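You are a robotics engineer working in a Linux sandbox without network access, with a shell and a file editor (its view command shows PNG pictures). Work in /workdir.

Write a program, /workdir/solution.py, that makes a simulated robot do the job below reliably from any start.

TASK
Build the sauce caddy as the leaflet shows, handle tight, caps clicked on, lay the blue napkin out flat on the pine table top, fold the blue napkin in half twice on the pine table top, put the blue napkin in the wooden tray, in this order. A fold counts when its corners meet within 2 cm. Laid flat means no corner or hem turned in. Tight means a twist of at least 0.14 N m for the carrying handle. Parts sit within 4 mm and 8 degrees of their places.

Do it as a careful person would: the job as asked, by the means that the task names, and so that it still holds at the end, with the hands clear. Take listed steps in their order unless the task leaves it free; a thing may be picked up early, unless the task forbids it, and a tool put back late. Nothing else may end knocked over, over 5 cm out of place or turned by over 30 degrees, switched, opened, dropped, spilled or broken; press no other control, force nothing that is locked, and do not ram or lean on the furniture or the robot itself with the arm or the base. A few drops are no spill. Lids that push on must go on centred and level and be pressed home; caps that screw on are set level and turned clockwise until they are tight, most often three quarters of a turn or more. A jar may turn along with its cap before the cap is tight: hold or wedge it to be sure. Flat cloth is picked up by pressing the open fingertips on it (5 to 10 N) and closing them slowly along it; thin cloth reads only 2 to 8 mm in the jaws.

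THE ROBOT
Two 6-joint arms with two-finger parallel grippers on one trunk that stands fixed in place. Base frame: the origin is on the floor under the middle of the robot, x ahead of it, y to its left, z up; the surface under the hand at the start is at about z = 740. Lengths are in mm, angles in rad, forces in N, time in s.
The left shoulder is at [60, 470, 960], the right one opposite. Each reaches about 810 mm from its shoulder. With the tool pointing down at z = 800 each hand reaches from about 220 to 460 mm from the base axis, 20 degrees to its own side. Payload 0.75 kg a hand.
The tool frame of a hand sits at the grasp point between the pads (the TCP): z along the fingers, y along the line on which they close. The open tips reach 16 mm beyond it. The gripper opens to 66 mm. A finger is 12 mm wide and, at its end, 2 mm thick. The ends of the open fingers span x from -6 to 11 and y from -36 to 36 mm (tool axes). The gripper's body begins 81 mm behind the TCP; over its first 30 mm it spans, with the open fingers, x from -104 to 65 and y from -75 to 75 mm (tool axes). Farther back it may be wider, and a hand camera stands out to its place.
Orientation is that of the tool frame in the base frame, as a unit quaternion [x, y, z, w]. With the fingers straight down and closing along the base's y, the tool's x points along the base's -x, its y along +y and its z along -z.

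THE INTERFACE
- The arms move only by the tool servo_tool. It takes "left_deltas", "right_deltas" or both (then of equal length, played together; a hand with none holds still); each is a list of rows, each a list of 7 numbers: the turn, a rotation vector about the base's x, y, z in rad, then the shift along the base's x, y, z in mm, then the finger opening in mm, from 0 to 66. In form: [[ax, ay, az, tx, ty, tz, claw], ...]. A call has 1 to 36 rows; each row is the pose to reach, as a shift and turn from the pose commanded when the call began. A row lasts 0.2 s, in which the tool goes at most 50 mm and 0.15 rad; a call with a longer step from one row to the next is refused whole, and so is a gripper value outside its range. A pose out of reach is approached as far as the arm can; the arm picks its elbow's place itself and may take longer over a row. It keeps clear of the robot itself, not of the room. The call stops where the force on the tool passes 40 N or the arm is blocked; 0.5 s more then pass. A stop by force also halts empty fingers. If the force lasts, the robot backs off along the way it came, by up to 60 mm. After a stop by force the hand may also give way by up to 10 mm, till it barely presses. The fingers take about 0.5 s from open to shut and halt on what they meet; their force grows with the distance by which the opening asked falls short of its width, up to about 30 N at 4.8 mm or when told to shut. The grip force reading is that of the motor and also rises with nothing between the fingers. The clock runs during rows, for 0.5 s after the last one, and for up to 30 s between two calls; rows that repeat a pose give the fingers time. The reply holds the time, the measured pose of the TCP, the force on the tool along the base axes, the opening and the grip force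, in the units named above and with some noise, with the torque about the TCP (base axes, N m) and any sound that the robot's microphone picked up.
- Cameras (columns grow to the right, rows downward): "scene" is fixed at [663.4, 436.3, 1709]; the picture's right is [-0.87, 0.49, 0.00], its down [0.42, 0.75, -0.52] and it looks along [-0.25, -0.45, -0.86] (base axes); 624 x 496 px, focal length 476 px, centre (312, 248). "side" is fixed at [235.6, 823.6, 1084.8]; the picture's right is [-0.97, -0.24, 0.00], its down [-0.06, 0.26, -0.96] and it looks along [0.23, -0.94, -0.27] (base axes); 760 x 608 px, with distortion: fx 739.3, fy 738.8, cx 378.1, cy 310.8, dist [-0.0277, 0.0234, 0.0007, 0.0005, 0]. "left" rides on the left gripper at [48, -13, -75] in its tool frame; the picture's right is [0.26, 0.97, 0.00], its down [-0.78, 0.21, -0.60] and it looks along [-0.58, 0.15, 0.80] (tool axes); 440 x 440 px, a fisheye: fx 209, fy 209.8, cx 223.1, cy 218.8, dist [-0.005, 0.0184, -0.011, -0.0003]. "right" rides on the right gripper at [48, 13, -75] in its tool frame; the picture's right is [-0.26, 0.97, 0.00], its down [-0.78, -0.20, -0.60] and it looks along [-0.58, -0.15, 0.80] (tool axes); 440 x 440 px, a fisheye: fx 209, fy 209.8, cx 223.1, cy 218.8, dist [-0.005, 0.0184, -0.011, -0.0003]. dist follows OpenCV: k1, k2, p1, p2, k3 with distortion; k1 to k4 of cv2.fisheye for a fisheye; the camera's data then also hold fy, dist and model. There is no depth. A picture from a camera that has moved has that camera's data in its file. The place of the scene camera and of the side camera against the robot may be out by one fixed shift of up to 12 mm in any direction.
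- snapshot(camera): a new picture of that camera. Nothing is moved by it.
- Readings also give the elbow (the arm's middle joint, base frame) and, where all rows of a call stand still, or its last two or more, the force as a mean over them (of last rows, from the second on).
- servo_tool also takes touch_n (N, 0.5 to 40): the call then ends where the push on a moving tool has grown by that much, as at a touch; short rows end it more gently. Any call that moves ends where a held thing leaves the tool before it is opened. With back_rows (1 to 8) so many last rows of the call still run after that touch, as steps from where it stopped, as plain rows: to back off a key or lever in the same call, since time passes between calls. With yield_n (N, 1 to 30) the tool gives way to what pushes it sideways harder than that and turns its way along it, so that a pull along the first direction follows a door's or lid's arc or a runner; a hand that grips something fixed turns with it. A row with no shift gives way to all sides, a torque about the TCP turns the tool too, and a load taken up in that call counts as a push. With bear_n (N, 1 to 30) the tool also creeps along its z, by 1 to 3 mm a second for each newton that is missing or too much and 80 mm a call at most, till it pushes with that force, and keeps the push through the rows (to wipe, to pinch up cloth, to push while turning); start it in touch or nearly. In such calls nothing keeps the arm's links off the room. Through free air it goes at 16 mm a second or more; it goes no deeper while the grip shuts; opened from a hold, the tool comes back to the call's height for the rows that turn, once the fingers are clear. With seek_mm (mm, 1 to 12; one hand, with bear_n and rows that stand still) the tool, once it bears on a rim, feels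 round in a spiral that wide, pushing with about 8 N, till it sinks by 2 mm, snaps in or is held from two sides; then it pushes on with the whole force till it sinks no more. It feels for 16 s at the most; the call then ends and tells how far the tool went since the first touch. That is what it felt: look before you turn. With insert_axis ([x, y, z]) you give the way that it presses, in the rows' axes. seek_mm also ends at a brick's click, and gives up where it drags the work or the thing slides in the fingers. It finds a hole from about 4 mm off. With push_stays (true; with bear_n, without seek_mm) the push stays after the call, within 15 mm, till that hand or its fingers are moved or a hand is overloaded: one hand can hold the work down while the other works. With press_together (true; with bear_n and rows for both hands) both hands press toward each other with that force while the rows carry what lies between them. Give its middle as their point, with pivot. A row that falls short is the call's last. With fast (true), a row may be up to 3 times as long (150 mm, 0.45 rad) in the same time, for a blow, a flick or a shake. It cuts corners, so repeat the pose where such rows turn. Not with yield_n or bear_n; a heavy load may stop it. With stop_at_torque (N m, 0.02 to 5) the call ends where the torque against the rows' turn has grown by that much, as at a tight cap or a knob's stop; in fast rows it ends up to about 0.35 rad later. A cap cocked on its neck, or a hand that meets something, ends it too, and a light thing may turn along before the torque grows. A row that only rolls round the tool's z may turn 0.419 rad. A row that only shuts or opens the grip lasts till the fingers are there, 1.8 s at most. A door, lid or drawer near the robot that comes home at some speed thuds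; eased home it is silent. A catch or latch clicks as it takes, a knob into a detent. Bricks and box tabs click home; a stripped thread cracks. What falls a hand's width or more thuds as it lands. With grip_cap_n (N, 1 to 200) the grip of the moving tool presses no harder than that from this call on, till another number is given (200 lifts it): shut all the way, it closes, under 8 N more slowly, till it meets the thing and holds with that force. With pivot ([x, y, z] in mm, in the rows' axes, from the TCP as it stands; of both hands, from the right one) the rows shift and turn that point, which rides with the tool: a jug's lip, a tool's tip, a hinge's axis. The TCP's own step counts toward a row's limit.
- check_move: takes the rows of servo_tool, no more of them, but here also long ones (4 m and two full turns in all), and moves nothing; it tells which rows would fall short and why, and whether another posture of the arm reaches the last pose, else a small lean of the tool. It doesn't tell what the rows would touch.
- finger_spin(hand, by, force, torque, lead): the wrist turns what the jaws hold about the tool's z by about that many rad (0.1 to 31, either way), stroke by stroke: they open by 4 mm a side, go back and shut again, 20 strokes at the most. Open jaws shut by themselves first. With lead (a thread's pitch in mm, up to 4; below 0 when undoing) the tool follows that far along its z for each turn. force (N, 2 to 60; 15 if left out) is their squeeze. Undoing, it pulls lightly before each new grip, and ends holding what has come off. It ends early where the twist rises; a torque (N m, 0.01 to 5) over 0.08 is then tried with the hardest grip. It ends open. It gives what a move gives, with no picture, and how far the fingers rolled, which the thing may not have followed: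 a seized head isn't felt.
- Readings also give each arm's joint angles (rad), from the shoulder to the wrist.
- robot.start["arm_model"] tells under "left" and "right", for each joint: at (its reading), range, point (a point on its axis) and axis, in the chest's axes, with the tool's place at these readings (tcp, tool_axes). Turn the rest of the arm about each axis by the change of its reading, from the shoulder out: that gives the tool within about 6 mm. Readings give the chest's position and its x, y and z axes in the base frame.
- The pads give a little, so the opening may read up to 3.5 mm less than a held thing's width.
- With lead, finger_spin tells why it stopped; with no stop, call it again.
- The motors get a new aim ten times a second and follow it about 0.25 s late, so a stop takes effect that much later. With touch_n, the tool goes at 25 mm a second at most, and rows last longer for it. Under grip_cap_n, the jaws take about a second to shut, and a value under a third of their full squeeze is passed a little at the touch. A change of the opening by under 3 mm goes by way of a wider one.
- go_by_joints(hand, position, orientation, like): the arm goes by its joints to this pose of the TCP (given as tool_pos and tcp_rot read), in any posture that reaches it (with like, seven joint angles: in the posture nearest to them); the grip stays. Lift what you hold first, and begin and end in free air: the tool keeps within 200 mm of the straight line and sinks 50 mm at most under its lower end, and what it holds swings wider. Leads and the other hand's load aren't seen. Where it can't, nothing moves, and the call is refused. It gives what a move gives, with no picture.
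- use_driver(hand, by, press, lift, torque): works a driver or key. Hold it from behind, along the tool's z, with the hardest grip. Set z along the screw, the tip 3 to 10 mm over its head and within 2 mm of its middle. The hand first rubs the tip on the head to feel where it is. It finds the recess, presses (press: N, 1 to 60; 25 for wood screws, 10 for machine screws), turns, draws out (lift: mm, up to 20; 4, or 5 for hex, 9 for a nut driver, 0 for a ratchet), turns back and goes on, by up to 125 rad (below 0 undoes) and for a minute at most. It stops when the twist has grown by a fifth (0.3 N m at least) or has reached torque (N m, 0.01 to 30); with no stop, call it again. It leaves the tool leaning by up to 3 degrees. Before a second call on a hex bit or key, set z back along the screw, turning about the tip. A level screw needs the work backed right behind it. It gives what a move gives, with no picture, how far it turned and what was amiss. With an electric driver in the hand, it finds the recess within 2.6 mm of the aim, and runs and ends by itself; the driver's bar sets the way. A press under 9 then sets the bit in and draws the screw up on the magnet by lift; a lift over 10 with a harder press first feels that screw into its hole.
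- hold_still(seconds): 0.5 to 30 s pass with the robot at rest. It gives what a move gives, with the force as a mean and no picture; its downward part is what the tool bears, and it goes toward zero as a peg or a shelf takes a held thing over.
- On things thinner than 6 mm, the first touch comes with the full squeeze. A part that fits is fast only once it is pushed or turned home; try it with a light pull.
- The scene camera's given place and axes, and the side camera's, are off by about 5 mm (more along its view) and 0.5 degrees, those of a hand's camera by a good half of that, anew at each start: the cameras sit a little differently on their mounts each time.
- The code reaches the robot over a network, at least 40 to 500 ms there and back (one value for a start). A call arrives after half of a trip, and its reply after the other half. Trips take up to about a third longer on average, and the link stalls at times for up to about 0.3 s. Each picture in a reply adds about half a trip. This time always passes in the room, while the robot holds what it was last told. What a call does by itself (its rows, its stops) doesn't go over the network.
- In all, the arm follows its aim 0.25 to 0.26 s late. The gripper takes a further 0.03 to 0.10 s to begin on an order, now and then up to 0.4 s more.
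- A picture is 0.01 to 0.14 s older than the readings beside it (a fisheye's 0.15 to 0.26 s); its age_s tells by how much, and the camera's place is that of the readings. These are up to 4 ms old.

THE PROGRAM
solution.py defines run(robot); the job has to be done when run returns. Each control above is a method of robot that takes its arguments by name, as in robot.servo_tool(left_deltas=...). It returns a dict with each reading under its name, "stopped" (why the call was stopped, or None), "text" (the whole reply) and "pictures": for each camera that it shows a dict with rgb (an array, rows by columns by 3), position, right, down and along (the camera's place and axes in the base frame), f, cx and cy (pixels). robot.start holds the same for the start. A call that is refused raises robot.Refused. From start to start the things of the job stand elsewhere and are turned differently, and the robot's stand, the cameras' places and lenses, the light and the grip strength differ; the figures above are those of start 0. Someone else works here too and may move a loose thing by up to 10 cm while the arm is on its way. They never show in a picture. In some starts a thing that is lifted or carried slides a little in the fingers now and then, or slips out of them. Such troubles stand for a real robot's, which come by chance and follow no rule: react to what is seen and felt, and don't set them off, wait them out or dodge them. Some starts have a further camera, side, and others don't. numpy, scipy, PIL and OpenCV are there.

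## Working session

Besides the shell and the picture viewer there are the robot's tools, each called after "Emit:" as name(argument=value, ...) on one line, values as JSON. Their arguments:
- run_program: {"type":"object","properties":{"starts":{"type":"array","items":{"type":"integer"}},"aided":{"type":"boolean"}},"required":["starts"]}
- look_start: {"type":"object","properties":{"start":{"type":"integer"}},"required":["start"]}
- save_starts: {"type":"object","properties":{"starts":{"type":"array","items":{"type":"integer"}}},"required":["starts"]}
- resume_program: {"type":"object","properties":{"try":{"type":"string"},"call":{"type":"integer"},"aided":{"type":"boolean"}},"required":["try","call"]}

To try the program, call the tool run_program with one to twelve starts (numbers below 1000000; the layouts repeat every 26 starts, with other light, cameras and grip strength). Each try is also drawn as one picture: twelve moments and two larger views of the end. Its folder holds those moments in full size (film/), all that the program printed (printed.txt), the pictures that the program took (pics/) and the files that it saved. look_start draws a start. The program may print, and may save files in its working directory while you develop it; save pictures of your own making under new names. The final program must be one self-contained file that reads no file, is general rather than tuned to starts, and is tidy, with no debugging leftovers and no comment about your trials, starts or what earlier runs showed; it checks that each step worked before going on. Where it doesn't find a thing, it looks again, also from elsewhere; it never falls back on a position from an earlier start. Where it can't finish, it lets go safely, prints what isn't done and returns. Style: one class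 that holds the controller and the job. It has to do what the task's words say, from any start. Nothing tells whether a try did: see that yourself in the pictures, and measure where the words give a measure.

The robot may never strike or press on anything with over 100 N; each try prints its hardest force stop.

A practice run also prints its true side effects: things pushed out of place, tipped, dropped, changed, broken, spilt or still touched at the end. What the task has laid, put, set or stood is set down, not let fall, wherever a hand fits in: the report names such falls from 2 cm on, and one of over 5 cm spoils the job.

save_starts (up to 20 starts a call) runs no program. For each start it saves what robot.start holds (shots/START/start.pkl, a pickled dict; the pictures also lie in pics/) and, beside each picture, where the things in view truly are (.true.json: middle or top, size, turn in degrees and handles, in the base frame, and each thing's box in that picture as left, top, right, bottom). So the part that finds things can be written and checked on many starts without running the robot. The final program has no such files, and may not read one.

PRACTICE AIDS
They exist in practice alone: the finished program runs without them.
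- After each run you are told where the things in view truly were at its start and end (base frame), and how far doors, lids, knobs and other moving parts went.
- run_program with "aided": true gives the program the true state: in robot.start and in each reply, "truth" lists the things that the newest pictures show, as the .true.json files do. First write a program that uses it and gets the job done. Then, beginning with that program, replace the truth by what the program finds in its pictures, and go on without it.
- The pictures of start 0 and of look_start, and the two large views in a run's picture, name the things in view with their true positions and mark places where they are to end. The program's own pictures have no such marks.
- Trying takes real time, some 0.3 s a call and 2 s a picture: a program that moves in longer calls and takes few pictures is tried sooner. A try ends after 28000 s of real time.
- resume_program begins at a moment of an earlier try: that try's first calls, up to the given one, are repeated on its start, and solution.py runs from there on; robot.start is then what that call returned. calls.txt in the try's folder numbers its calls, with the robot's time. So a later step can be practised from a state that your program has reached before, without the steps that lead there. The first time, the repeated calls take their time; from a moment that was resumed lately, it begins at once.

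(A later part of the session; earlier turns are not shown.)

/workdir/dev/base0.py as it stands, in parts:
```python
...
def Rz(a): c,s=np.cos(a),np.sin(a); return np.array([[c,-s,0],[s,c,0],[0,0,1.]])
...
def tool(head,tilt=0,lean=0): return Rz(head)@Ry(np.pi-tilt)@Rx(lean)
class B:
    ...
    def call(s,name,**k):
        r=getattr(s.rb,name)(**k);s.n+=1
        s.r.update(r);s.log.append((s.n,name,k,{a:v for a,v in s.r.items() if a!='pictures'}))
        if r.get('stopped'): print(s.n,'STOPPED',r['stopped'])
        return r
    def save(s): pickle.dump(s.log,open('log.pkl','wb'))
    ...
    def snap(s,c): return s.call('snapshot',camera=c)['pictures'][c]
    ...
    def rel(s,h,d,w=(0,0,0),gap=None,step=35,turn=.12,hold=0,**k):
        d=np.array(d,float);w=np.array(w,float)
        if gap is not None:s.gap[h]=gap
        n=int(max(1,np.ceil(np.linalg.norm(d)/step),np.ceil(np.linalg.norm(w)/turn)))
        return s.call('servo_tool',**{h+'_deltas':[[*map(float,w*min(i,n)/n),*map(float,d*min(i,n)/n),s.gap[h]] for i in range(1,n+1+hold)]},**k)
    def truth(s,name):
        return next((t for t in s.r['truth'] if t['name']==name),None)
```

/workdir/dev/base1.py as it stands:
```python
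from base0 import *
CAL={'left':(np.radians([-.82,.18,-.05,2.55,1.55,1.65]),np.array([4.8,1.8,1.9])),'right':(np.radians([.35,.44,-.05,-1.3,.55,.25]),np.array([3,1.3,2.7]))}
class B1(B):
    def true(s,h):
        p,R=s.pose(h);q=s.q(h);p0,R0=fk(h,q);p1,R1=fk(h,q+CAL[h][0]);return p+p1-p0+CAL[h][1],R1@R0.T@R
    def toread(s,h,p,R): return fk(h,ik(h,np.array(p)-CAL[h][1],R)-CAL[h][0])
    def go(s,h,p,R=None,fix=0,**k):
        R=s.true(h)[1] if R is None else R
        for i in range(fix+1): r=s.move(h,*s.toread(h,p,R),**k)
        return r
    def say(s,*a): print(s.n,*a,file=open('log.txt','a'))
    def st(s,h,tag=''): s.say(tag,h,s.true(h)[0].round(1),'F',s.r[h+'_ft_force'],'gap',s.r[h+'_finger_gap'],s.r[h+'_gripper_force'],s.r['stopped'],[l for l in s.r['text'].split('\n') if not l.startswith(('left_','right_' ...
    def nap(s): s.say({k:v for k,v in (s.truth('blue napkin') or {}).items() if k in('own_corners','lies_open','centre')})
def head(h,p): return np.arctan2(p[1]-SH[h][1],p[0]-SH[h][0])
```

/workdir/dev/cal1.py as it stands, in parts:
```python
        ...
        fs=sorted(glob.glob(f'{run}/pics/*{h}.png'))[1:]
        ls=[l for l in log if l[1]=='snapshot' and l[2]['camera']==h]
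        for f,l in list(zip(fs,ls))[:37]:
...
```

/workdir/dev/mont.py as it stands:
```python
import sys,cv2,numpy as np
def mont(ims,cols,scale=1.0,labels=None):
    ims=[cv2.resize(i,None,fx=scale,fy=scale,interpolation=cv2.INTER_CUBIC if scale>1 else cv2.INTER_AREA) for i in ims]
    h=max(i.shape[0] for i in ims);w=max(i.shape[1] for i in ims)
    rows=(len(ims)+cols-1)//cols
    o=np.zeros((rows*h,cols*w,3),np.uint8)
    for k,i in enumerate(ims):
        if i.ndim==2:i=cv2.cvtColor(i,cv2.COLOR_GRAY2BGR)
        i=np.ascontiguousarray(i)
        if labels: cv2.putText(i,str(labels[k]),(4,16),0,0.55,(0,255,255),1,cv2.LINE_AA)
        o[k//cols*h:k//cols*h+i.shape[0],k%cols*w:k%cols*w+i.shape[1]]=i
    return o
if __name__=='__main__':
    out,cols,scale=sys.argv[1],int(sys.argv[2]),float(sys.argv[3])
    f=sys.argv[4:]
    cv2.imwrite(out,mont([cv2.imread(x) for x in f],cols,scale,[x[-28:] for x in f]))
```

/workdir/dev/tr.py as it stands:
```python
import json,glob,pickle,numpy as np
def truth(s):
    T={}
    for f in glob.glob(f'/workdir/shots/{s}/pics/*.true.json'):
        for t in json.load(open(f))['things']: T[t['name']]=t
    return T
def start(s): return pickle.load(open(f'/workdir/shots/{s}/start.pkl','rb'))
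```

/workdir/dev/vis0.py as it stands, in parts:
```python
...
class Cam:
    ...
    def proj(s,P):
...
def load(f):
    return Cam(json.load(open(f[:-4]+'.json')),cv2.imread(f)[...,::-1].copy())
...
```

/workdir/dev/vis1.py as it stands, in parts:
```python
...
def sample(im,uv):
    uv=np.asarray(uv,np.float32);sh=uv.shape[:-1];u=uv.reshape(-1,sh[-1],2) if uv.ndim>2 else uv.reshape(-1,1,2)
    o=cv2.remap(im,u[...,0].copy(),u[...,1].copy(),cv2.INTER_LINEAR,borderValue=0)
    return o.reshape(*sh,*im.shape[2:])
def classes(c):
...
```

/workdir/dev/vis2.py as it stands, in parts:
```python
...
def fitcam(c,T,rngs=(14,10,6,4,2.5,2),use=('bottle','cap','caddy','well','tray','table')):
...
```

```bash
cd /workdir; cat runs/005*/log.txt; python3 dev/mont.py v/a.png 4 .65 $(ls runs/005*/pics/*.png | tail -n +5)
```

```text
7  right [ 471.2 -192.   784.8] F [-1.1, -1.0, 0.8] gap 40.0 0.1 None ['taken']
8 touch right [ 471.2 -192.   757.4] F [0.3, -1.0, 0.5] gap 40.0 0.0 stopped in row 8 (right hand): the force on the tool changed by as much as was asked; the commanded pose now lies on the row's line, as far along as the tool got ["stopped in row 8 (right hand): the force on the tool changed by as much as was asked; the commanded pose now lies on the row's line, as far along as the tool got"]
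10 shut right [ 471.4 -191.7  757.7] F [0.2, -0.4, 0.4] gap 0.0 2.0 None []
12  right [ 469.4 -193.8  895.1] F [0.0, -0.4, -0.9] gap 0.0 2.1 None []
13 {'centre': [478.0, -109.0, 759.0], 'own_corners': [[446.0, -89.0, 742.0], [467.0, -198.0, 748.0], [496.0, -9.0, 755.0], [458.0, -22.0, 740.0]], 'lies_open': 0.23}
14  right [ 409.9 -111.2 1185.4] F [-0.6, 0.9, -2.2] gap 0.0 1.3 None []
18 {'centre': [478.0, -109.0, 759.0], 'own_corners': [[446.0, -89.0, 742.0], [467.0, -198.0, 748.0], [496.0, -9.0, 755.0], [458.0, -22.0, 740.0]], 'lies_open': 0.23}
18 36.017964601516724 23.1
19  right [ 476.3  -25.7 1107. ] F [-3.8, -5.0, -3.9] gap 0.0 1.7 None []
20  right [ 418.9 -150.7  925. ] F [3.3, 3.2, 0.0] gap 0.0 1.6 None []
21 {'centre': [478.0, -109.0, 759.0], 'own_corners': [[446.0, -89.0, 742.0], [467.0, -198.0, 748.0], [496.0, -9.0, 755.0], [458.0, -22.0, 740.0]], 'lies_open': 0.23}
22  right [ 291.2 -259.9  803.1] F [0.4, -0.5, 0.9] gap 0.0 1.8 None []
23 {'centre': [478.0, -109.0, 759.0], 'own_corners': [[446.0, -89.0, 742.0], [467.0, -198.0, 748.0], [496.0, -9.0, 755.0], [458.0, -22.0, 740.0]], 'lies_open': 0.23}
28 {'centre': [478.0, -109.0, 759.0], 'own_corners': [[446.0, -89.0, 742.0], [467.0, -198.0, 748.0], [496.0, -9.0, 755.0], [458.0, -22.0, 740.0]], 'lies_open': 0.23}
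28 45.89211416244507 33.4
```

View /workdir/v/a.png

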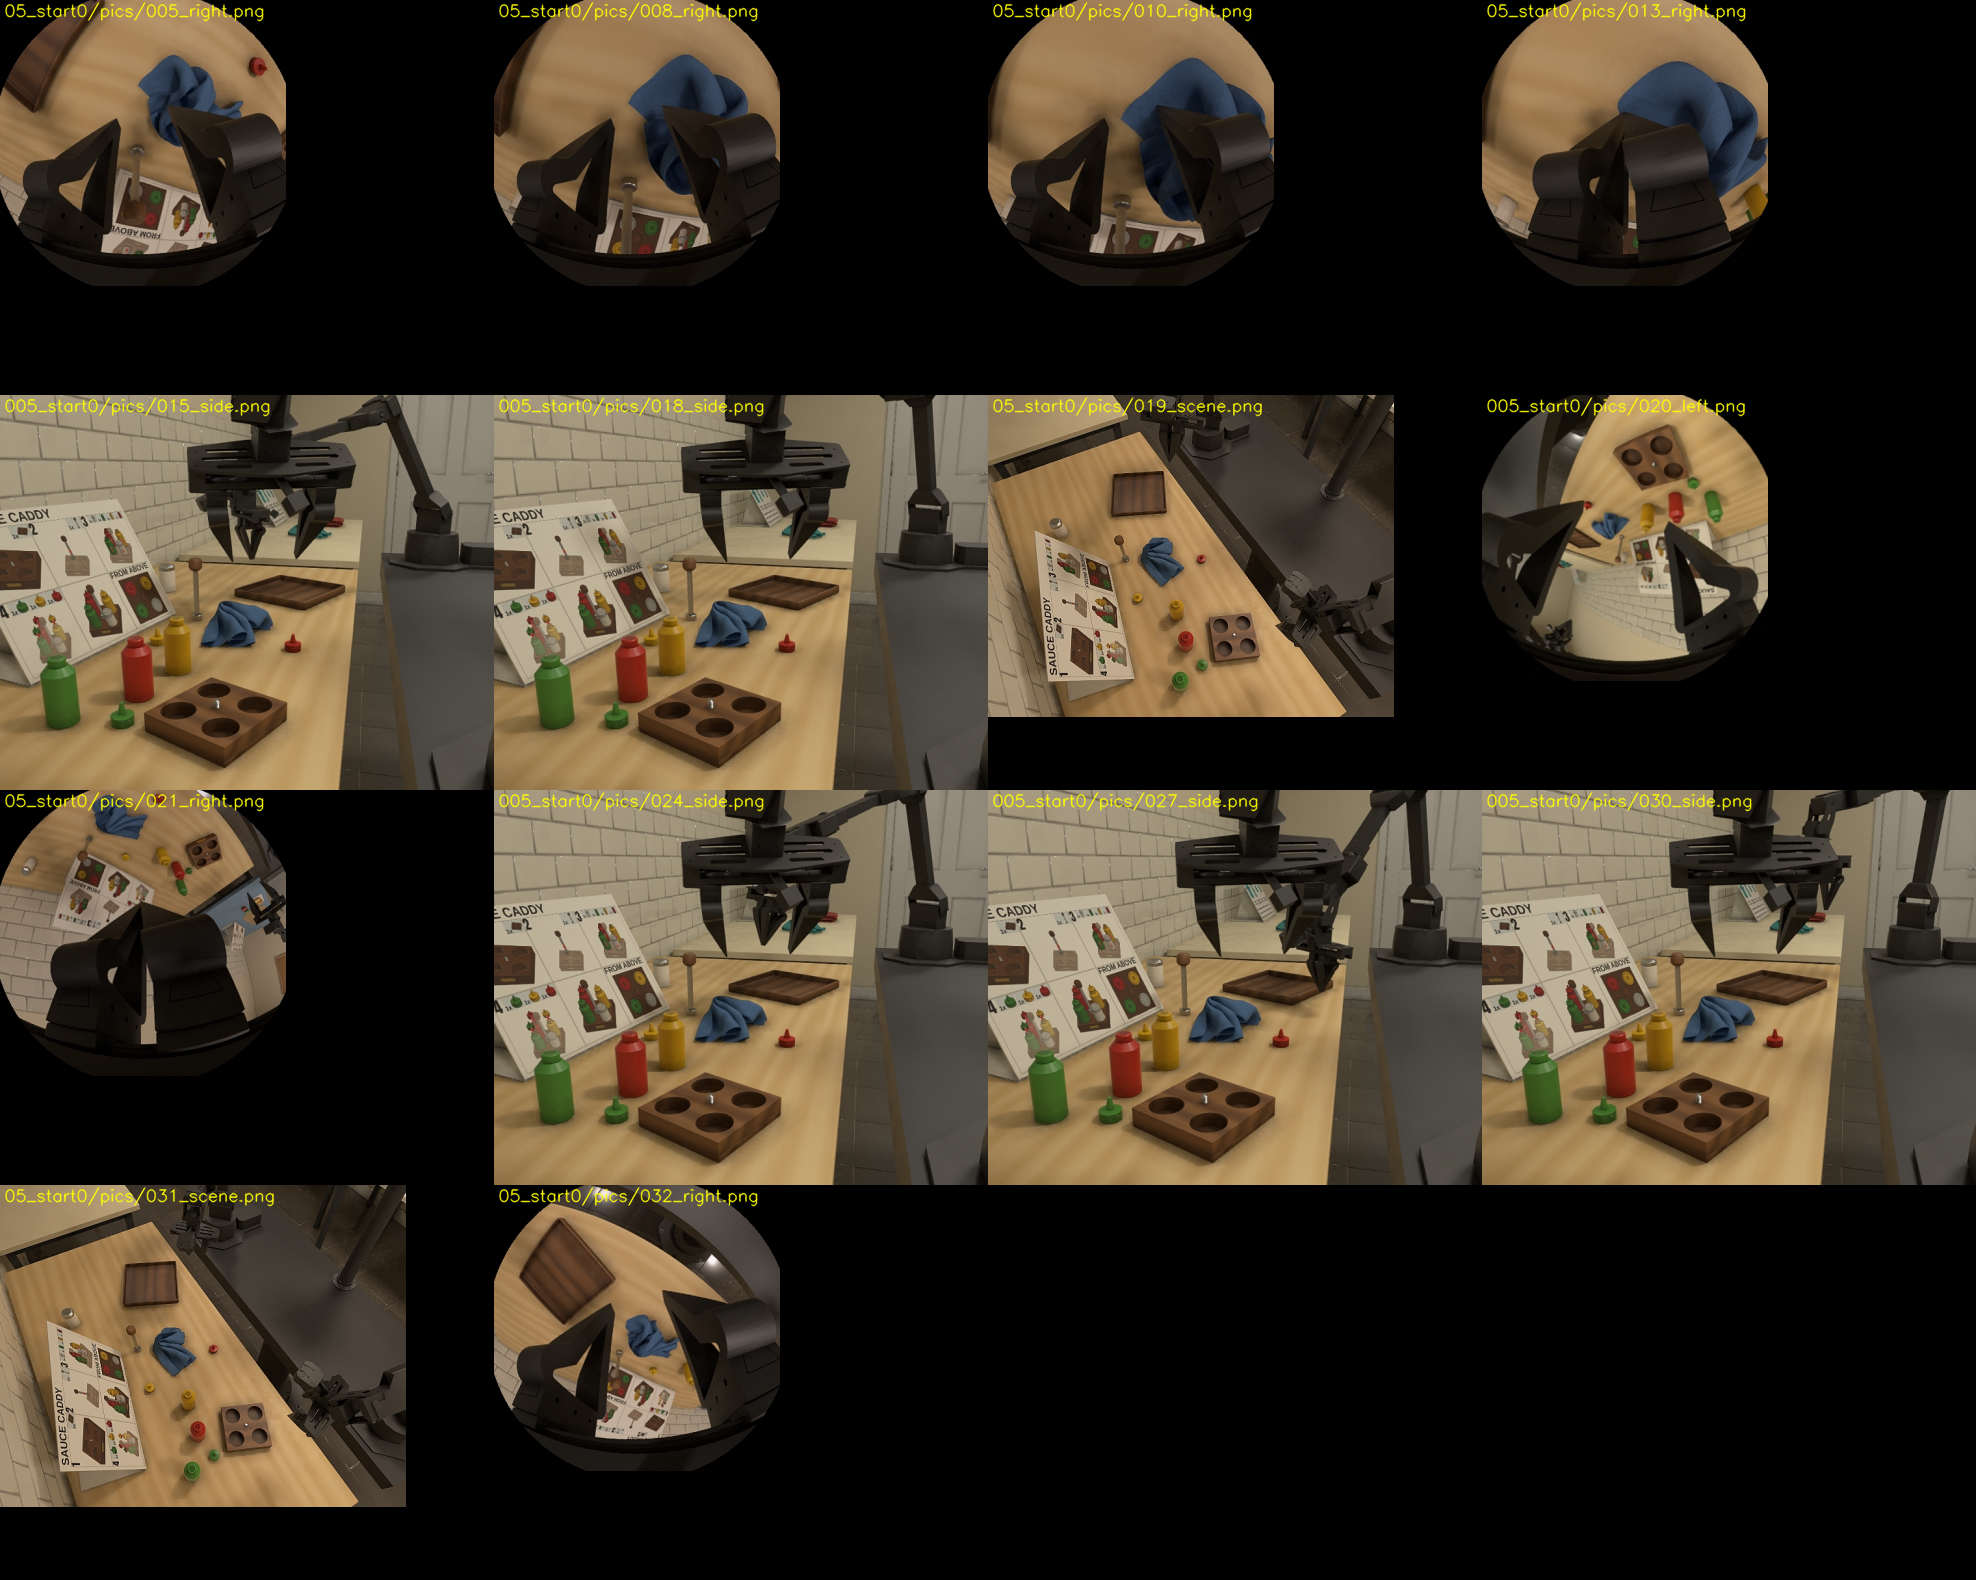

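```bash
cd /workdir; cat > solution.py <<'E'
import sys; sys.path.insert(0,'/workdir/dev')
from base1 import *
def run(robot):
    b=B1(robot);t0=time.time()
    try:
        h='right'
        b.go('left',[560,400,1050],tool(-1.6,.5))
        p=np.array([470,-186,756.]);R=tool(0.1)
        b.go(h,p+[0,0,110],R,gap=40,fix=1)
        b.go(h,p+[0,0,30],R,fix=1);b.st(h)
        b.rel(h,[0,0,-40],step=5,touch_n=6);b.st(h,'touch');b.snap(h)
        b.call('servo_tool',right_deltas=[[0,0,0,0,0,0,g] for g in (40,40,40,40,40,32,24,16,8,0,0,0)],bear_n=6);b.gap[h]=0;b.st(h,'shut');b.snap(h)
        b.rel(h,[0,0,150]);b.st(h);b.snap('side');b.nap()
        b.go(h,[400,-120,1150],tool(.8,.5),hold=5);b.st(h);b.snap('side');b.snap('scene');b.snap('left');b.snap('right');b.nap()
        b.say(time.time()-t0,b.r['t'])
        b.go(h,[440,20,1150],tool(.8,.9));b.st(h)
        b.go(h,[440,20,1080],tool(.8,.8));b.st(h)
        b.go(h,[380,-130,930],tool(.8,.3));b.st(h);b.snap('side');b.nap()
        b.go(h,[290,-260,790],tool(.8,0));b.st(h);b.nap()
        b.rel(h,[0,0,0],gap=40,hold=3)
        b.rel(h,[0,0,200]);b.snap('side');b.snap(h);b.nap()
        b.say(time.time()-t0,b.r['t'])
    finally: b.save()
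E
sed -i "s/if r.get('stopped'): print(s.n,'STOPPED',r\['stopped'\])/pass/" dev/base0.py; sed -i "s/,s.r\['stopped'\],/,/" dev/base1.py
```

```text
(no output)
```

Emit:
run_program(starts=[0], aided=true)

```text
start 0: the program ran to its end; ended at 36 s after 25 calls; force stops 0; side effects: none; picture: runs/006_start0/film.png
truly, at the start (base frame, mm): sauce caddy middle [406.0, 265.0, 760.0], turned -23.0 degrees; red squeeze bottle middle [547.0, 212.0, 787.0], turned -126.0 degrees; yellow squeeze bottle middle [523.0, 109.0, 787.0], turned 123.0 degrees; green squeeze bottle middle [616.0, 304.0, 787.0], turned 75.0 degrees; salt shaker middle [754.0, -396.0, 778.0], turned 108.0 degrees; carrying handle middle [587.0, -167.0, 811.0], turned 38.0 degrees; red nozzle cap middle [348.0, -31.0, 756.0], turned 163.0 degrees; yellow nozzle cap middle [612.0, -5.0, 756.0], turned -83.0 degrees; green nozzle cap middle [533.0, 290.0, 756.0], turned 134.0 degrees; blue napkin middle [478.0, -108.0, 759.0], its own corners [[446.0, -89.0, 741.0], [471.0, -203.0, 743.0], [496.0, -9.0, 759.0], [458.0, -22.0, 740.0]], 22% lying open; pine table top top [590.0, -100.0, 740.0], turned 90.0 degrees; tray top [413.0, -430.0, 745.0], turned -114.0 degrees; wooden tray middle [413.0, -430.0, 751.0], turned -114.0 degrees
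truly, at the end (base frame, mm): sauce caddy middle [406.0, 265.0, 760.0], turned -23.0 degrees; red squeeze bottle middle [547.0, 212.0, 787.0], turned -126.0 degrees; yellow squeeze bottle middle [523.0, 109.0, 787.0], turned 123.0 degrees; green squeeze bottle middle [616.0, 304.0, 787.0], turned 75.0 degrees; salt shaker middle [754.0, -396.0, 778.0], turned 108.0 degrees; carrying handle middle [587.0, -167.0, 811.0], turned 39.0 degrees; red nozzle cap middle [328.0, -52.0, 756.0], turned 160.0 degrees; yellow nozzle cap middle [612.0, -5.0, 756.0], turned -83.0 degrees; green nozzle cap middle [533.0, 290.0, 756.0], turned 134.0 degrees; blue napkin middle [365.0, -122.0, 753.0], its own corners [[366.0, -102.0, 741.0], [284.0, -280.0, 752.0], [402.0, -53.0, 746.0], [477.0, -39.0, 741.0]], 44% lying open; pine table top top [590.0, -100.0, 740.0], turned 90.0 degrees; tray top [413.0, -430.0, 745.0], turned -114.0 degrees; wooden tray middle [413.0, -430.0, 751.0], turned -114.0 degrees
```

```bash
cd /workdir; cat runs/006*/log.txt; python3 dev/mont.py v/a.png 3 .8 $(ls runs/006*/pics/*.png | tail -n +5)
```

```text
5  right [ 469.5 -185.3  784.8] F [0.8, -0.5, -0.1] gap 40.1 0.0 []
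6 touch right [ 469.8 -185.1  757.6] F [-1.0, 0.2, 2.8] gap 40.1 0.3 ["stopped in row 8 (right hand): the force on the tool changed by as much as was asked; the commanded pose now lies on the row's line, as far along as the tool got"]
8 shut right [ 472.6 -181.   757.1] F [-0.7, 0.0, 7.0] gap 6.1 4.6 []
10  right [ 470.8 -184.4  887.2] F [1.1, 0.1, -2.5] gap 1.6 30.2 []
11 {'centre': [470.0, -115.0, 775.0], 'own_corners': [[443.0, -89.0, 741.0], [466.0, -186.0, 882.0], [519.0, -17.0, 757.0], [458.0, -22.0, 741.0]], 'lies_open': 0.25}
12  right [ 407.6 -117.1 1148.1] F [0.4, -0.2, -1.4] gap 1.6 30.6 []
16 {'centre': [400.0, -120.0, 943.0], 'own_corners': [[436.0, -160.0, 884.0], [405.0, -117.0, 1141.0], [418.0, -78.0, 875.0], [372.0, -110.0, 754.0]], 'lies_open': 0.15}
16 48.479801416397095 24.6
17  right [ 437.6   19.9 1156.9] F [-2.5, -4.6, -1.1] gap 1.6 30.4 []
18  right [ 438.2   20.7 1090.3] F [0.1, -1.2, 1.0] gap 1.6 30.5 []
19  right [ 378.8 -132.5  922.8] F [2.7, 3.0, -1.3] gap 1.6 30.4 []
20 {'centre': [409.0, -40.0, 782.0], 'own_corners': [[376.0, -66.0, 741.0], [377.0, -134.0, 915.0], [438.0, 37.0, 744.0], [490.0, -10.0, 740.0]], 'lies_open': 0.31}
21  right [ 290.8 -257.   803.6] F [0.8, 0.8, 1.0] gap 1.6 30.7 []
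21 {'centre': [366.0, -123.0, 757.0], 'own_corners': [[366.0, -102.0, 741.0], [288.0, -261.0, 796.0], [402.0, -52.0, 746.0], [477.0, -39.0, 741.0]], 'lies_open': 0.41}
25 {'centre': [365.0, -122.0, 753.0], 'own_corners': [[366.0, -102.0, 741.0], [284.0, -280.0, 752.0], [402.0, -53.0, 746.0], [477.0, -39.0, 741.0]], 'lies_open': 0.44}
25 67.01049828529358 35.5
```

View /workdir/v/a.png

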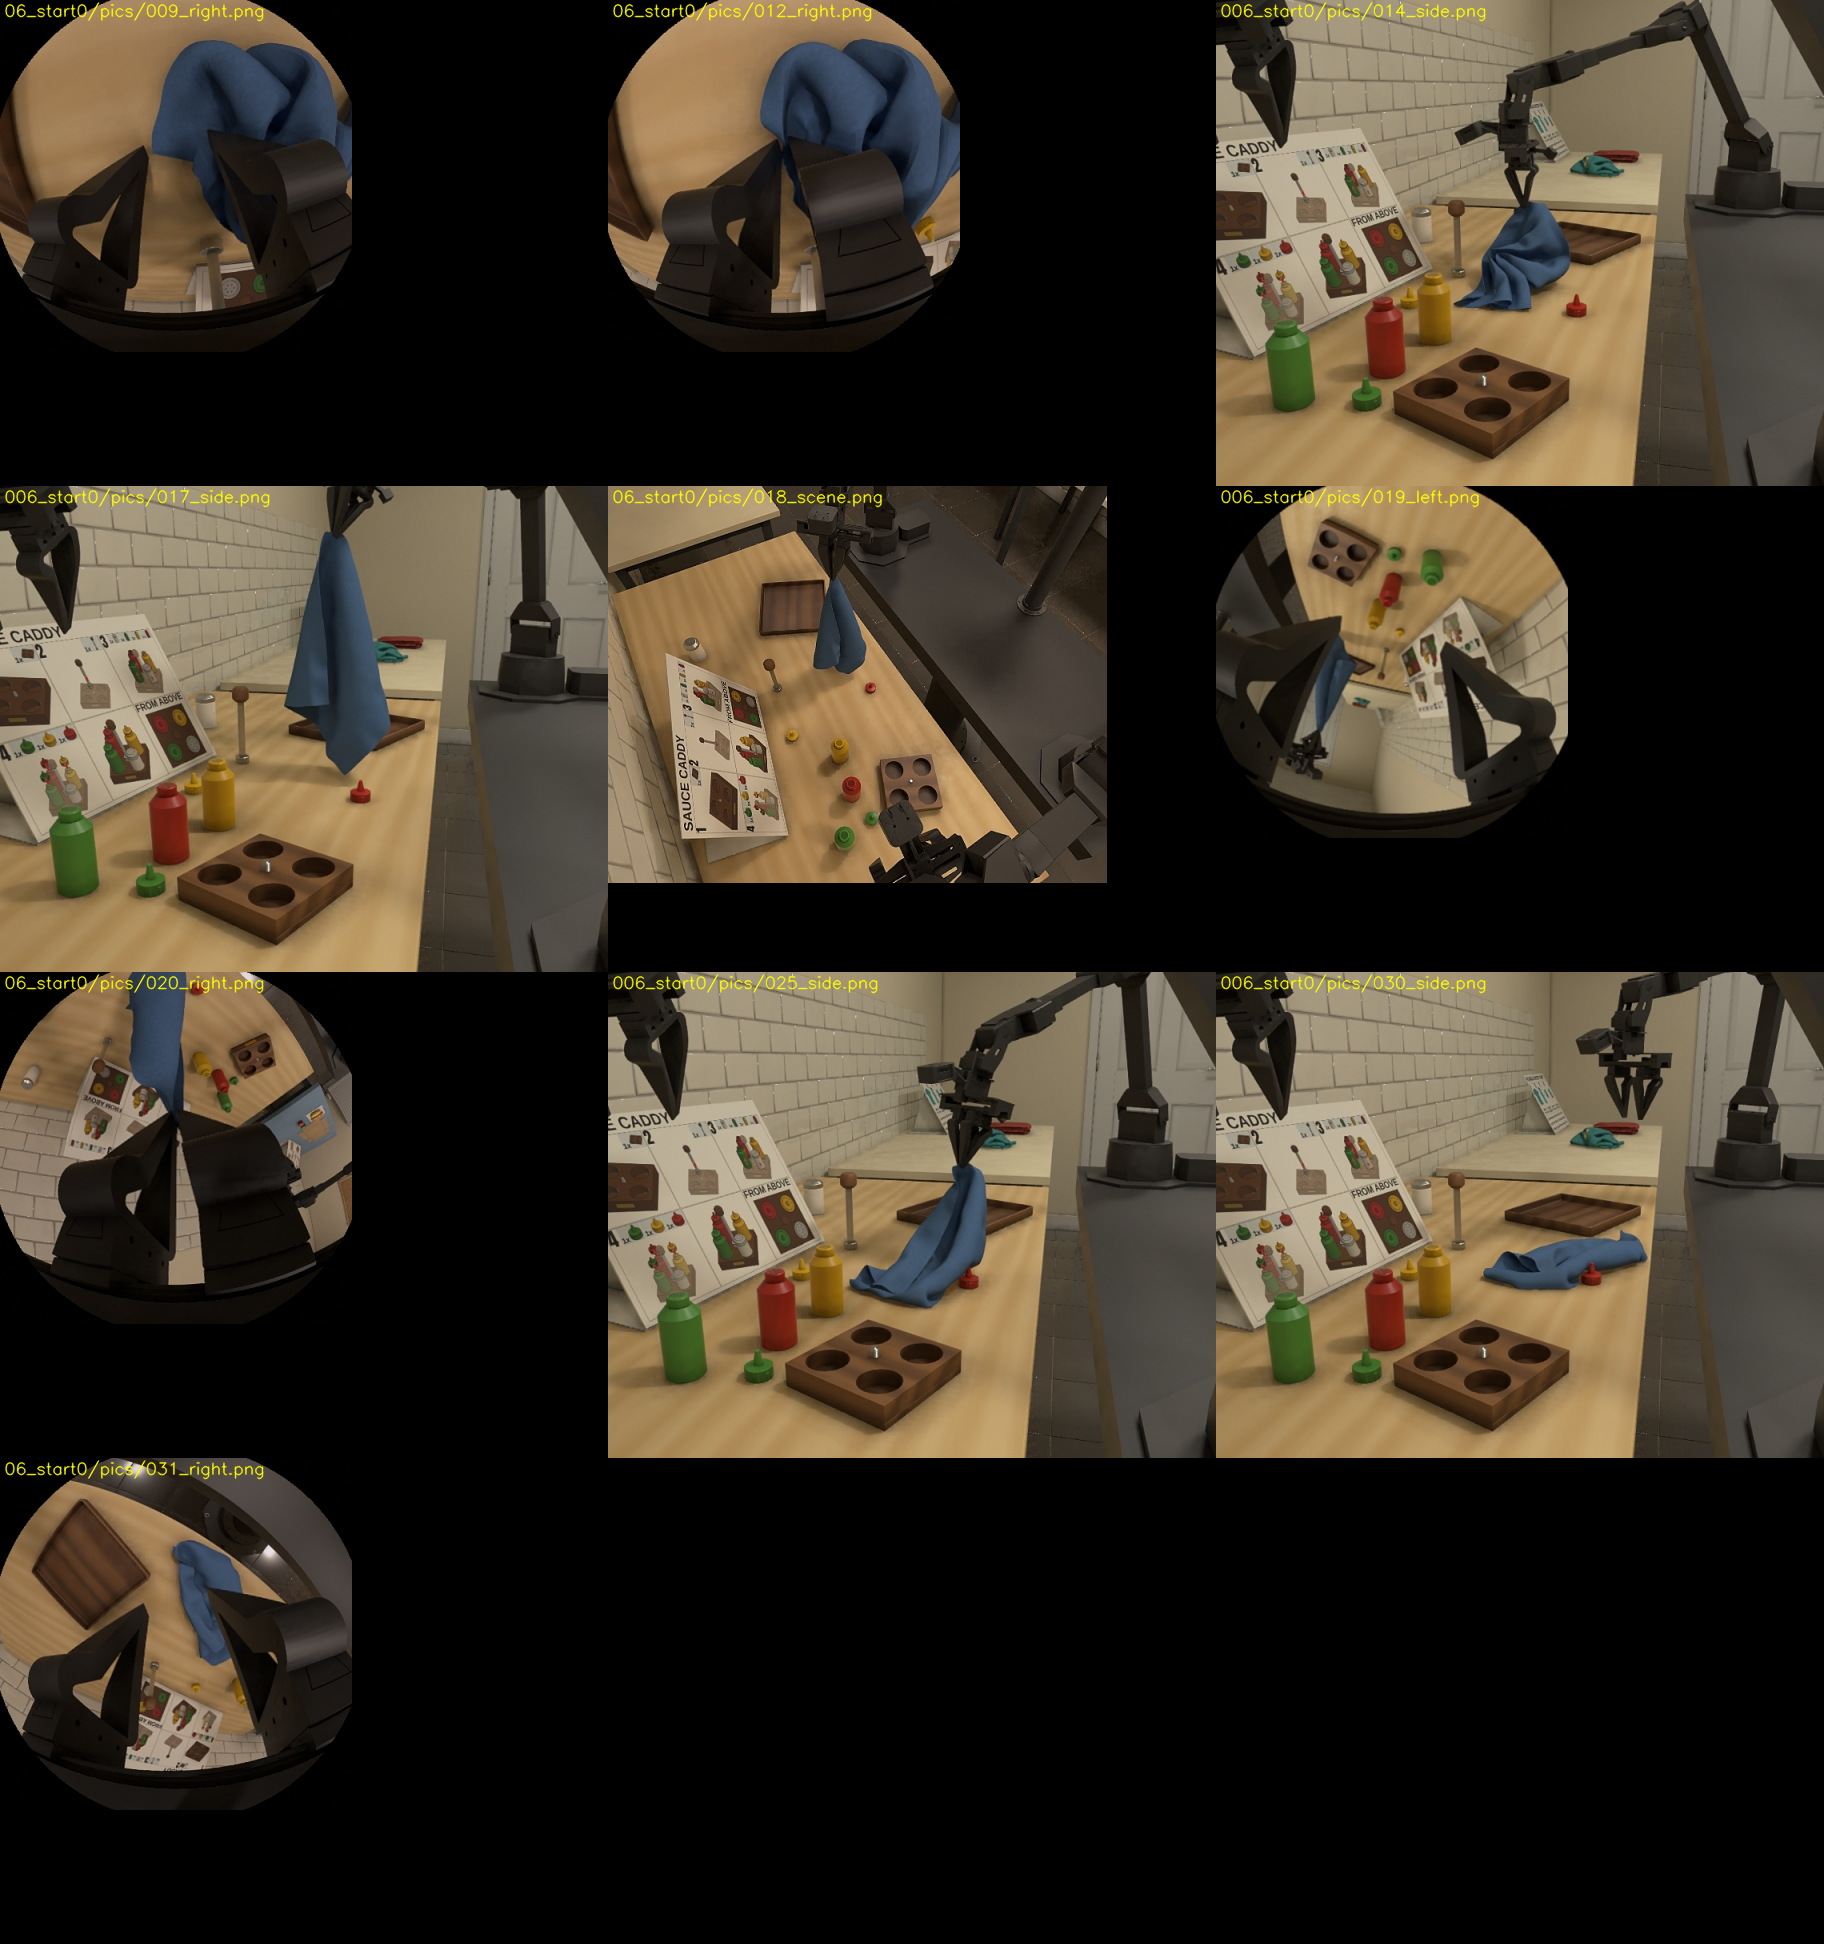

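```bash
cd /workdir; cat > solution.py <<'E'
import sys; sys.path.insert(0,'/workdir/dev')
from base1 import *
def run(robot):
    b=B1(robot);t0=time.time()
    try:
        b.go('right',[300,-650,1000],tool(-.5,0))
        h='left';a0=np.arctan2(300-823.6,420-235.6)
        for k,g in ((0,66),(1,66),(2,66),(2,0),(3,0)):
            b.go(h,[420,300,900],tool(a0+k*np.pi/2-(.9 if k==3 else 0)),gap=g,fix=1,hold=1);b.snap('side');b.snap(h)
        b.go(h,[420,300,900],tool(0),gap=66)
        # bottle by the neck
        p=np.array([547,212,840.]);R=tool(head(h,p))
        b.go(h,p+[0,0,50],R,gap=50,fix=1);b.snap(h)
        b.go(h,p,R,fix=1);b.snap(h);b.rel(h,[0,0,0],gap=0,hold=3);b.st(h,'neck')
        b.rel(h,[0,0,80]);b.st(h);b.snap(h);b.say(b.truth('red squeeze bottle'))
        b.go(h,[330,560,950],tool(.4,.6));b.st(h);b.snap(h);b.snap('side');b.say(b.truth('red squeeze bottle'))
        b.go(h,[400,480,900],tool(.4,0));b.rel(h,[0,0,-70],step=5,touch_n=4);b.st(h);b.rel(h,[0,0,0],gap=50,hold=3);b.rel(h,[0,0,80])
        # cap
        p=np.array([533,290,759.]);R=tool(head(h,p)-.6)
        b.go(h,p+[0,0,140],R,gap=50);b.go(h,p+[0,0,50],R,fix=1);b.snap(h)
        b.go(h,p,R,fix=1);b.snap(h);b.rel(h,[0,0,0],gap=0,hold=3);b.st(h,'cap')
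        b.rel(h,[0,0,150]);b.st(h);b.snap(h);b.say(b.truth('green nozzle cap'))
        b.go(h,[280,640,1040],tool(1.2,1.3));b.st(h);b.snap(h);b.snap('side');b.say(b.truth('green nozzle cap'))
        b.go(h,[310,540,850],tool(.4,0));b.rel(h,[0,0,-100],step=5,touch_n=4);b.st(h);b.rel(h,[0,0,0],gap=50,hold=3);b.rel(h,[0,0,150])
        # slide the caddy by a wall between two wells
        a=np.radians(-23);p=np.array([406,265,772.])+Rz(a)@[-36,0,0]
        b.go(h,p+[0,0,100],tool(a),gap=45,fix=1);b.go(h,p,fix=1);b.snap(h);b.rel(h,[0,0,0],gap=0,hold=3);b.st(h,'caddy')
        b.rel(h,[-10,80,0],step=10);b.st(h);b.rel(h,[0,0,0],gap=40,hold=3);b.rel(h,[0,0,150]);b.snap(h)
        h='right';p=np.array([754,-396,805.]);R=tool(head(h,p),.65)
        b.go(h,p+[-100,0,140],R,gap=66);b.go(h,p+[0,0,60],R,fix=1);b.snap(h);b.go(h,p,R,fix=1);b.snap(h);b.rel(h,[0,0,0],gap=0,hold=3);b.st(h,'salt')
        b.rel(h,[0,0,80]);b.st(h);b.snap(h);b.say(b.truth('salt shaker'))
        b.rel(h,[0,0,-100],step=5,touch_n=4);b.st(h);b.rel(h,[0,0,0],gap=66,hold=3);b.rel(h,[-30,0,150])
        p=np.array([587,-167,870.]);R=tool(head(h,p),.2)
        b.go(h,p+[0,0,60],R,fix=1);b.snap(h);b.go(h,p,R,fix=1);b.snap(h);b.rel(h,[0,0,0],gap=0,hold=3);b.st(h,'handle')
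        b.rel(h,[0,0,80]);b.st(h);b.snap(h);b.say(b.truth('carrying handle'))
        b.rel(h,[0,0,-100],step=5,touch_n=4);b.st(h);b.rel(h,[0,0,0],gap=66,hold=3);b.rel(h,[0,0,80])
    finally: b.save()
E
```

```text
(no output)
```

Emit:
run_program(starts=[0], aided=true)

```text
start 0: the program ran to its end; ended at 115 s after 90 calls; force stops 0; side effects: none; picture: runs/007_start0/film.png
truly, at the start (base frame, mm): sauce caddy middle [406.0, 265.0, 760.0], turned -23.0 degrees; red squeeze bottle middle [547.0, 212.0, 787.0], turned -126.0 degrees; yellow squeeze bottle middle [523.0, 109.0, 787.0], turned 123.0 degrees; green squeeze bottle middle [616.0, 304.0, 787.0], turned 75.0 degrees; salt shaker middle [754.0, -396.0, 778.0], turned 108.0 degrees; carrying handle middle [587.0, -167.0, 811.0], turned 38.0 degrees; red nozzle cap middle [348.0, -31.0, 756.0], turned 163.0 degrees; yellow nozzle cap middle [612.0, -5.0, 756.0], turned -83.0 degrees; green nozzle cap middle [533.0, 290.0, 756.0], turned 134.0 degrees; blue napkin middle [478.0, -108.0, 759.0], its own corners [[446.0, -89.0, 741.0], [471.0, -203.0, 743.0], [496.0, -9.0, 759.0], [458.0, -22.0, 740.0]], 22% lying open; pine table top top [590.0, -100.0, 740.0], turned 90.0 degrees; tray top [413.0, -430.0, 745.0], turned -114.0 degrees; wooden tray middle [413.0, -430.0, 751.0], turned -114.0 degrees
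truly, at the end (base frame, mm): sauce caddy middle [392.0, 333.0, 760.0], turned -27.0 degrees; red squeeze bottle middle [398.0, 479.0, 787.0], turned -74.0 degrees; yellow squeeze bottle middle [523.0, 109.0, 787.0], turned 123.0 degrees; green squeeze bottle middle [616.0, 304.0, 787.0], turned 75.0 degrees; salt shaker middle [693.0, -402.0, 763.0], turned 97.0 degrees; carrying handle middle [586.0, -167.0, 811.0], turned 38.0 degrees; red nozzle cap middle [348.0, -31.0, 756.0], turned 163.0 degrees; yellow nozzle cap middle [612.0, -5.0, 756.0], turned -83.0 degrees; green nozzle cap middle [306.0, 543.0, 756.0], turned -145.0 degrees; blue napkin middle [478.0, -108.0, 759.0], its own corners [[446.0, -89.0, 741.0], [471.0, -203.0, 743.0], [496.0, -9.0, 759.0], [458.0, -22.0, 740.0]], 22% lying open; pine table top top [590.0, -100.0, 740.0], turned 90.0 degrees; tray top [413.0, -430.0, 745.0], turned -114.0 degrees; leaflet middle [781.0, 0.0, 873.0], turned -101.0 degrees; wooden tray middle [413.0, -430.0, 751.0], turned -114.0 degrees
```

```bash
cd /workdir; cut -c1-150 runs/007*/log.txt; python3 dev/mont.py v/a.png 4 1 $(ls runs/007*/pics/*{left,right}.png | grep -v 000_ | tail -n +6 | head -16)
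cd dev; cat > t.py <<'E'
from vis2 import *
from base1 import *
from tr import *
log=pickle.load(open('../runs/007_start0/log.pkl','rb'))
c0=classes(load('../shots/0/pics/000_side.png'));c0.free=np.ones(c0.l.shape,np.float32);fitcam(c0,list(truth(0).values()))
fs=sorted(glob.glob('../runs/007_start0/pics/*side.png'))[1:];ls=[l for l in log if l[1]=='snapshot' and l[2]['camera']=='side']
b=B1.__new__(B1);ims=[]
for k,ax in ((1,0),(0,1),(3,1)):
    c=load(fs[k]);c.p,c.R=c0.p,c0.R;b.r=ls[k][3];p,R=b.true('left')
    u0,u1=(-150,90) if ax==0 else (-100,100)
    u=np.arange(u0,u1,1/3);v=np.arange(-230,30,1/3);U,V=np.meshgrid(u,v)
    im=(255*(sample(c.rgb,c.proj(p+U[...,None]*R[:,ax]+V[...,None]*R[:,2]))[...,::-1]/255)**.55).astype(np.uint8).copy()
    for x in range(u0+10,u1,10):
        for z in range(-220,30,10):cv2.circle(im,((x-u0)*3,(z+230)*3),2 if x%50==0 and z%50==0 else 0,(0,255,255),-1)
        if x%50==0:cv2.putText(im,str(x),((x-u0)*3-10,775),0,.4,(0,0,255))
    for z in range(-200,30,50):cv2.putText(im,str(z),(0,(z+230)*3+4),0,.4,(0,0,255))
    ims.append(im)
cv2.imwrite('../v/b.png',np.hstack(ims))
E
python3 t.py
```

```text
29 neck left [548.  211.  840.4] F [-1.5, 1.1, 5.9] gap 22.9 30.2 []
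30  left [545.4 212.3 895.8] F [0.8, -0.5, -3.1] gap 22.9 30.6 []
31 {'name': 'red squeeze bottle', 'centre': [542.0, 214.0, 843.0], 'size': [45.0, 45.0, 95.0], 'yaw': -126.0, 'tilt': 3, 'foot_top_z': [794.0, 892.0]}
32  left [333.9 557.6 974. ] F [2.4, 0.9, -0.9] gap 22.9 30.1 []
34 {'name': 'red squeeze bottle', 'centre': [362.0, 569.0, 927.0], 'size': [45.0, 45.0, 95.0], 'yaw': -74.0, 'tilt': 36, 'foot_top_z': [874.0, 981.0]}
36  left [398.7 480.  841.7] F [0.5, 1.5, 1.2] gap 22.9 29.9 ["stopped in row 14 (left hand): the force on the tool changed by as much as was asked; t
46 cap left [533.4 289.3 756.4] F [-3.3, 1.2, 0.9] gap 29.9 30.2 []
47  left [531.2 287.4 890.1] F [0.2, 1.0, -2.0] gap 29.9 30.4 []
48 {'name': 'green nozzle cap', 'centre': [531.0, 288.0, 890.0], 'size': [32.0, 32.0, 32.0], 'yaw': 134.0, 'tilt': 2, 'foot_top_z': [873.0, 906.0]}
49  left [ 288.1  636.5 1057.8] F [1.8, -0.2, 0.8] gap 29.8 30.0 []
51 {'name': 'green nozzle cap', 'centre': [289.0, 638.0, 1056.0], 'size': [32.0, 32.0, 32.0], 'yaw': -77.0, 'tilt': 76, 'foot_top_z': [1034.0, 1077.0]
53  left [305.3 544.3 757.8] F [0.7, -0.3, 5.7] gap 29.8 30.1 ["stopped in row 20 (left hand): the force on the tool changed by as much as was asked; 
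61 caddy left [372.7 278.9 770.9] F [0.4, 0.8, 2.5] gap 24.1 29.7 []
62  left [361.2 344.8 770.7] F [3.2, -8.3, 4.3] gap 24.2 30.0 []
73 salt right [ 755.1 -395.9  802.9] F [-3.9, -0.1, 2.5] gap 43.8 30.2 []
74  right [ 749.8 -396.6  850.8] F [1.5, 0.1, -4.1] gap 43.8 30.2 []
75 {'name': 'salt shaker', 'centre': [747.0, -397.0, 826.0], 'size': [45.0, 45.0, 76.0], 'yaw': 108.0, 'tilt': 3, 'foot_top_z': [786.0, 865.0]}
76  right [ 751.9 -396.1  846.7] F [6.2, 0.2, -1.1] gap 43.8 29.8 ["stopped in row 4 (right hand): the force on the tool changed by as much as was ask
85 handle right [ 585.1 -168.   861.9] F [-5.1, -3.8, -0.1] gap 26.2 29.9 []
86  right [ 587.8 -166.8  944.2] F [-6.1, -4.2, -2.8] gap 26.2 30.1 []
87 {'name': 'carrying handle', 'centre': [588.0, -166.0, 894.0], 'size': [30.0, 30.0, 142.0], 'yaw': 38.0, 'tilt': 0, 'foot_top_z': [823.0, 965.0]}
88  right [ 587.2 -167.1  918.7] F [-2.5, -2.5, -2.2] gap 26.2 30.1 ["stopped in row 5 (right hand): the force on the tool changed by as much as was a
```

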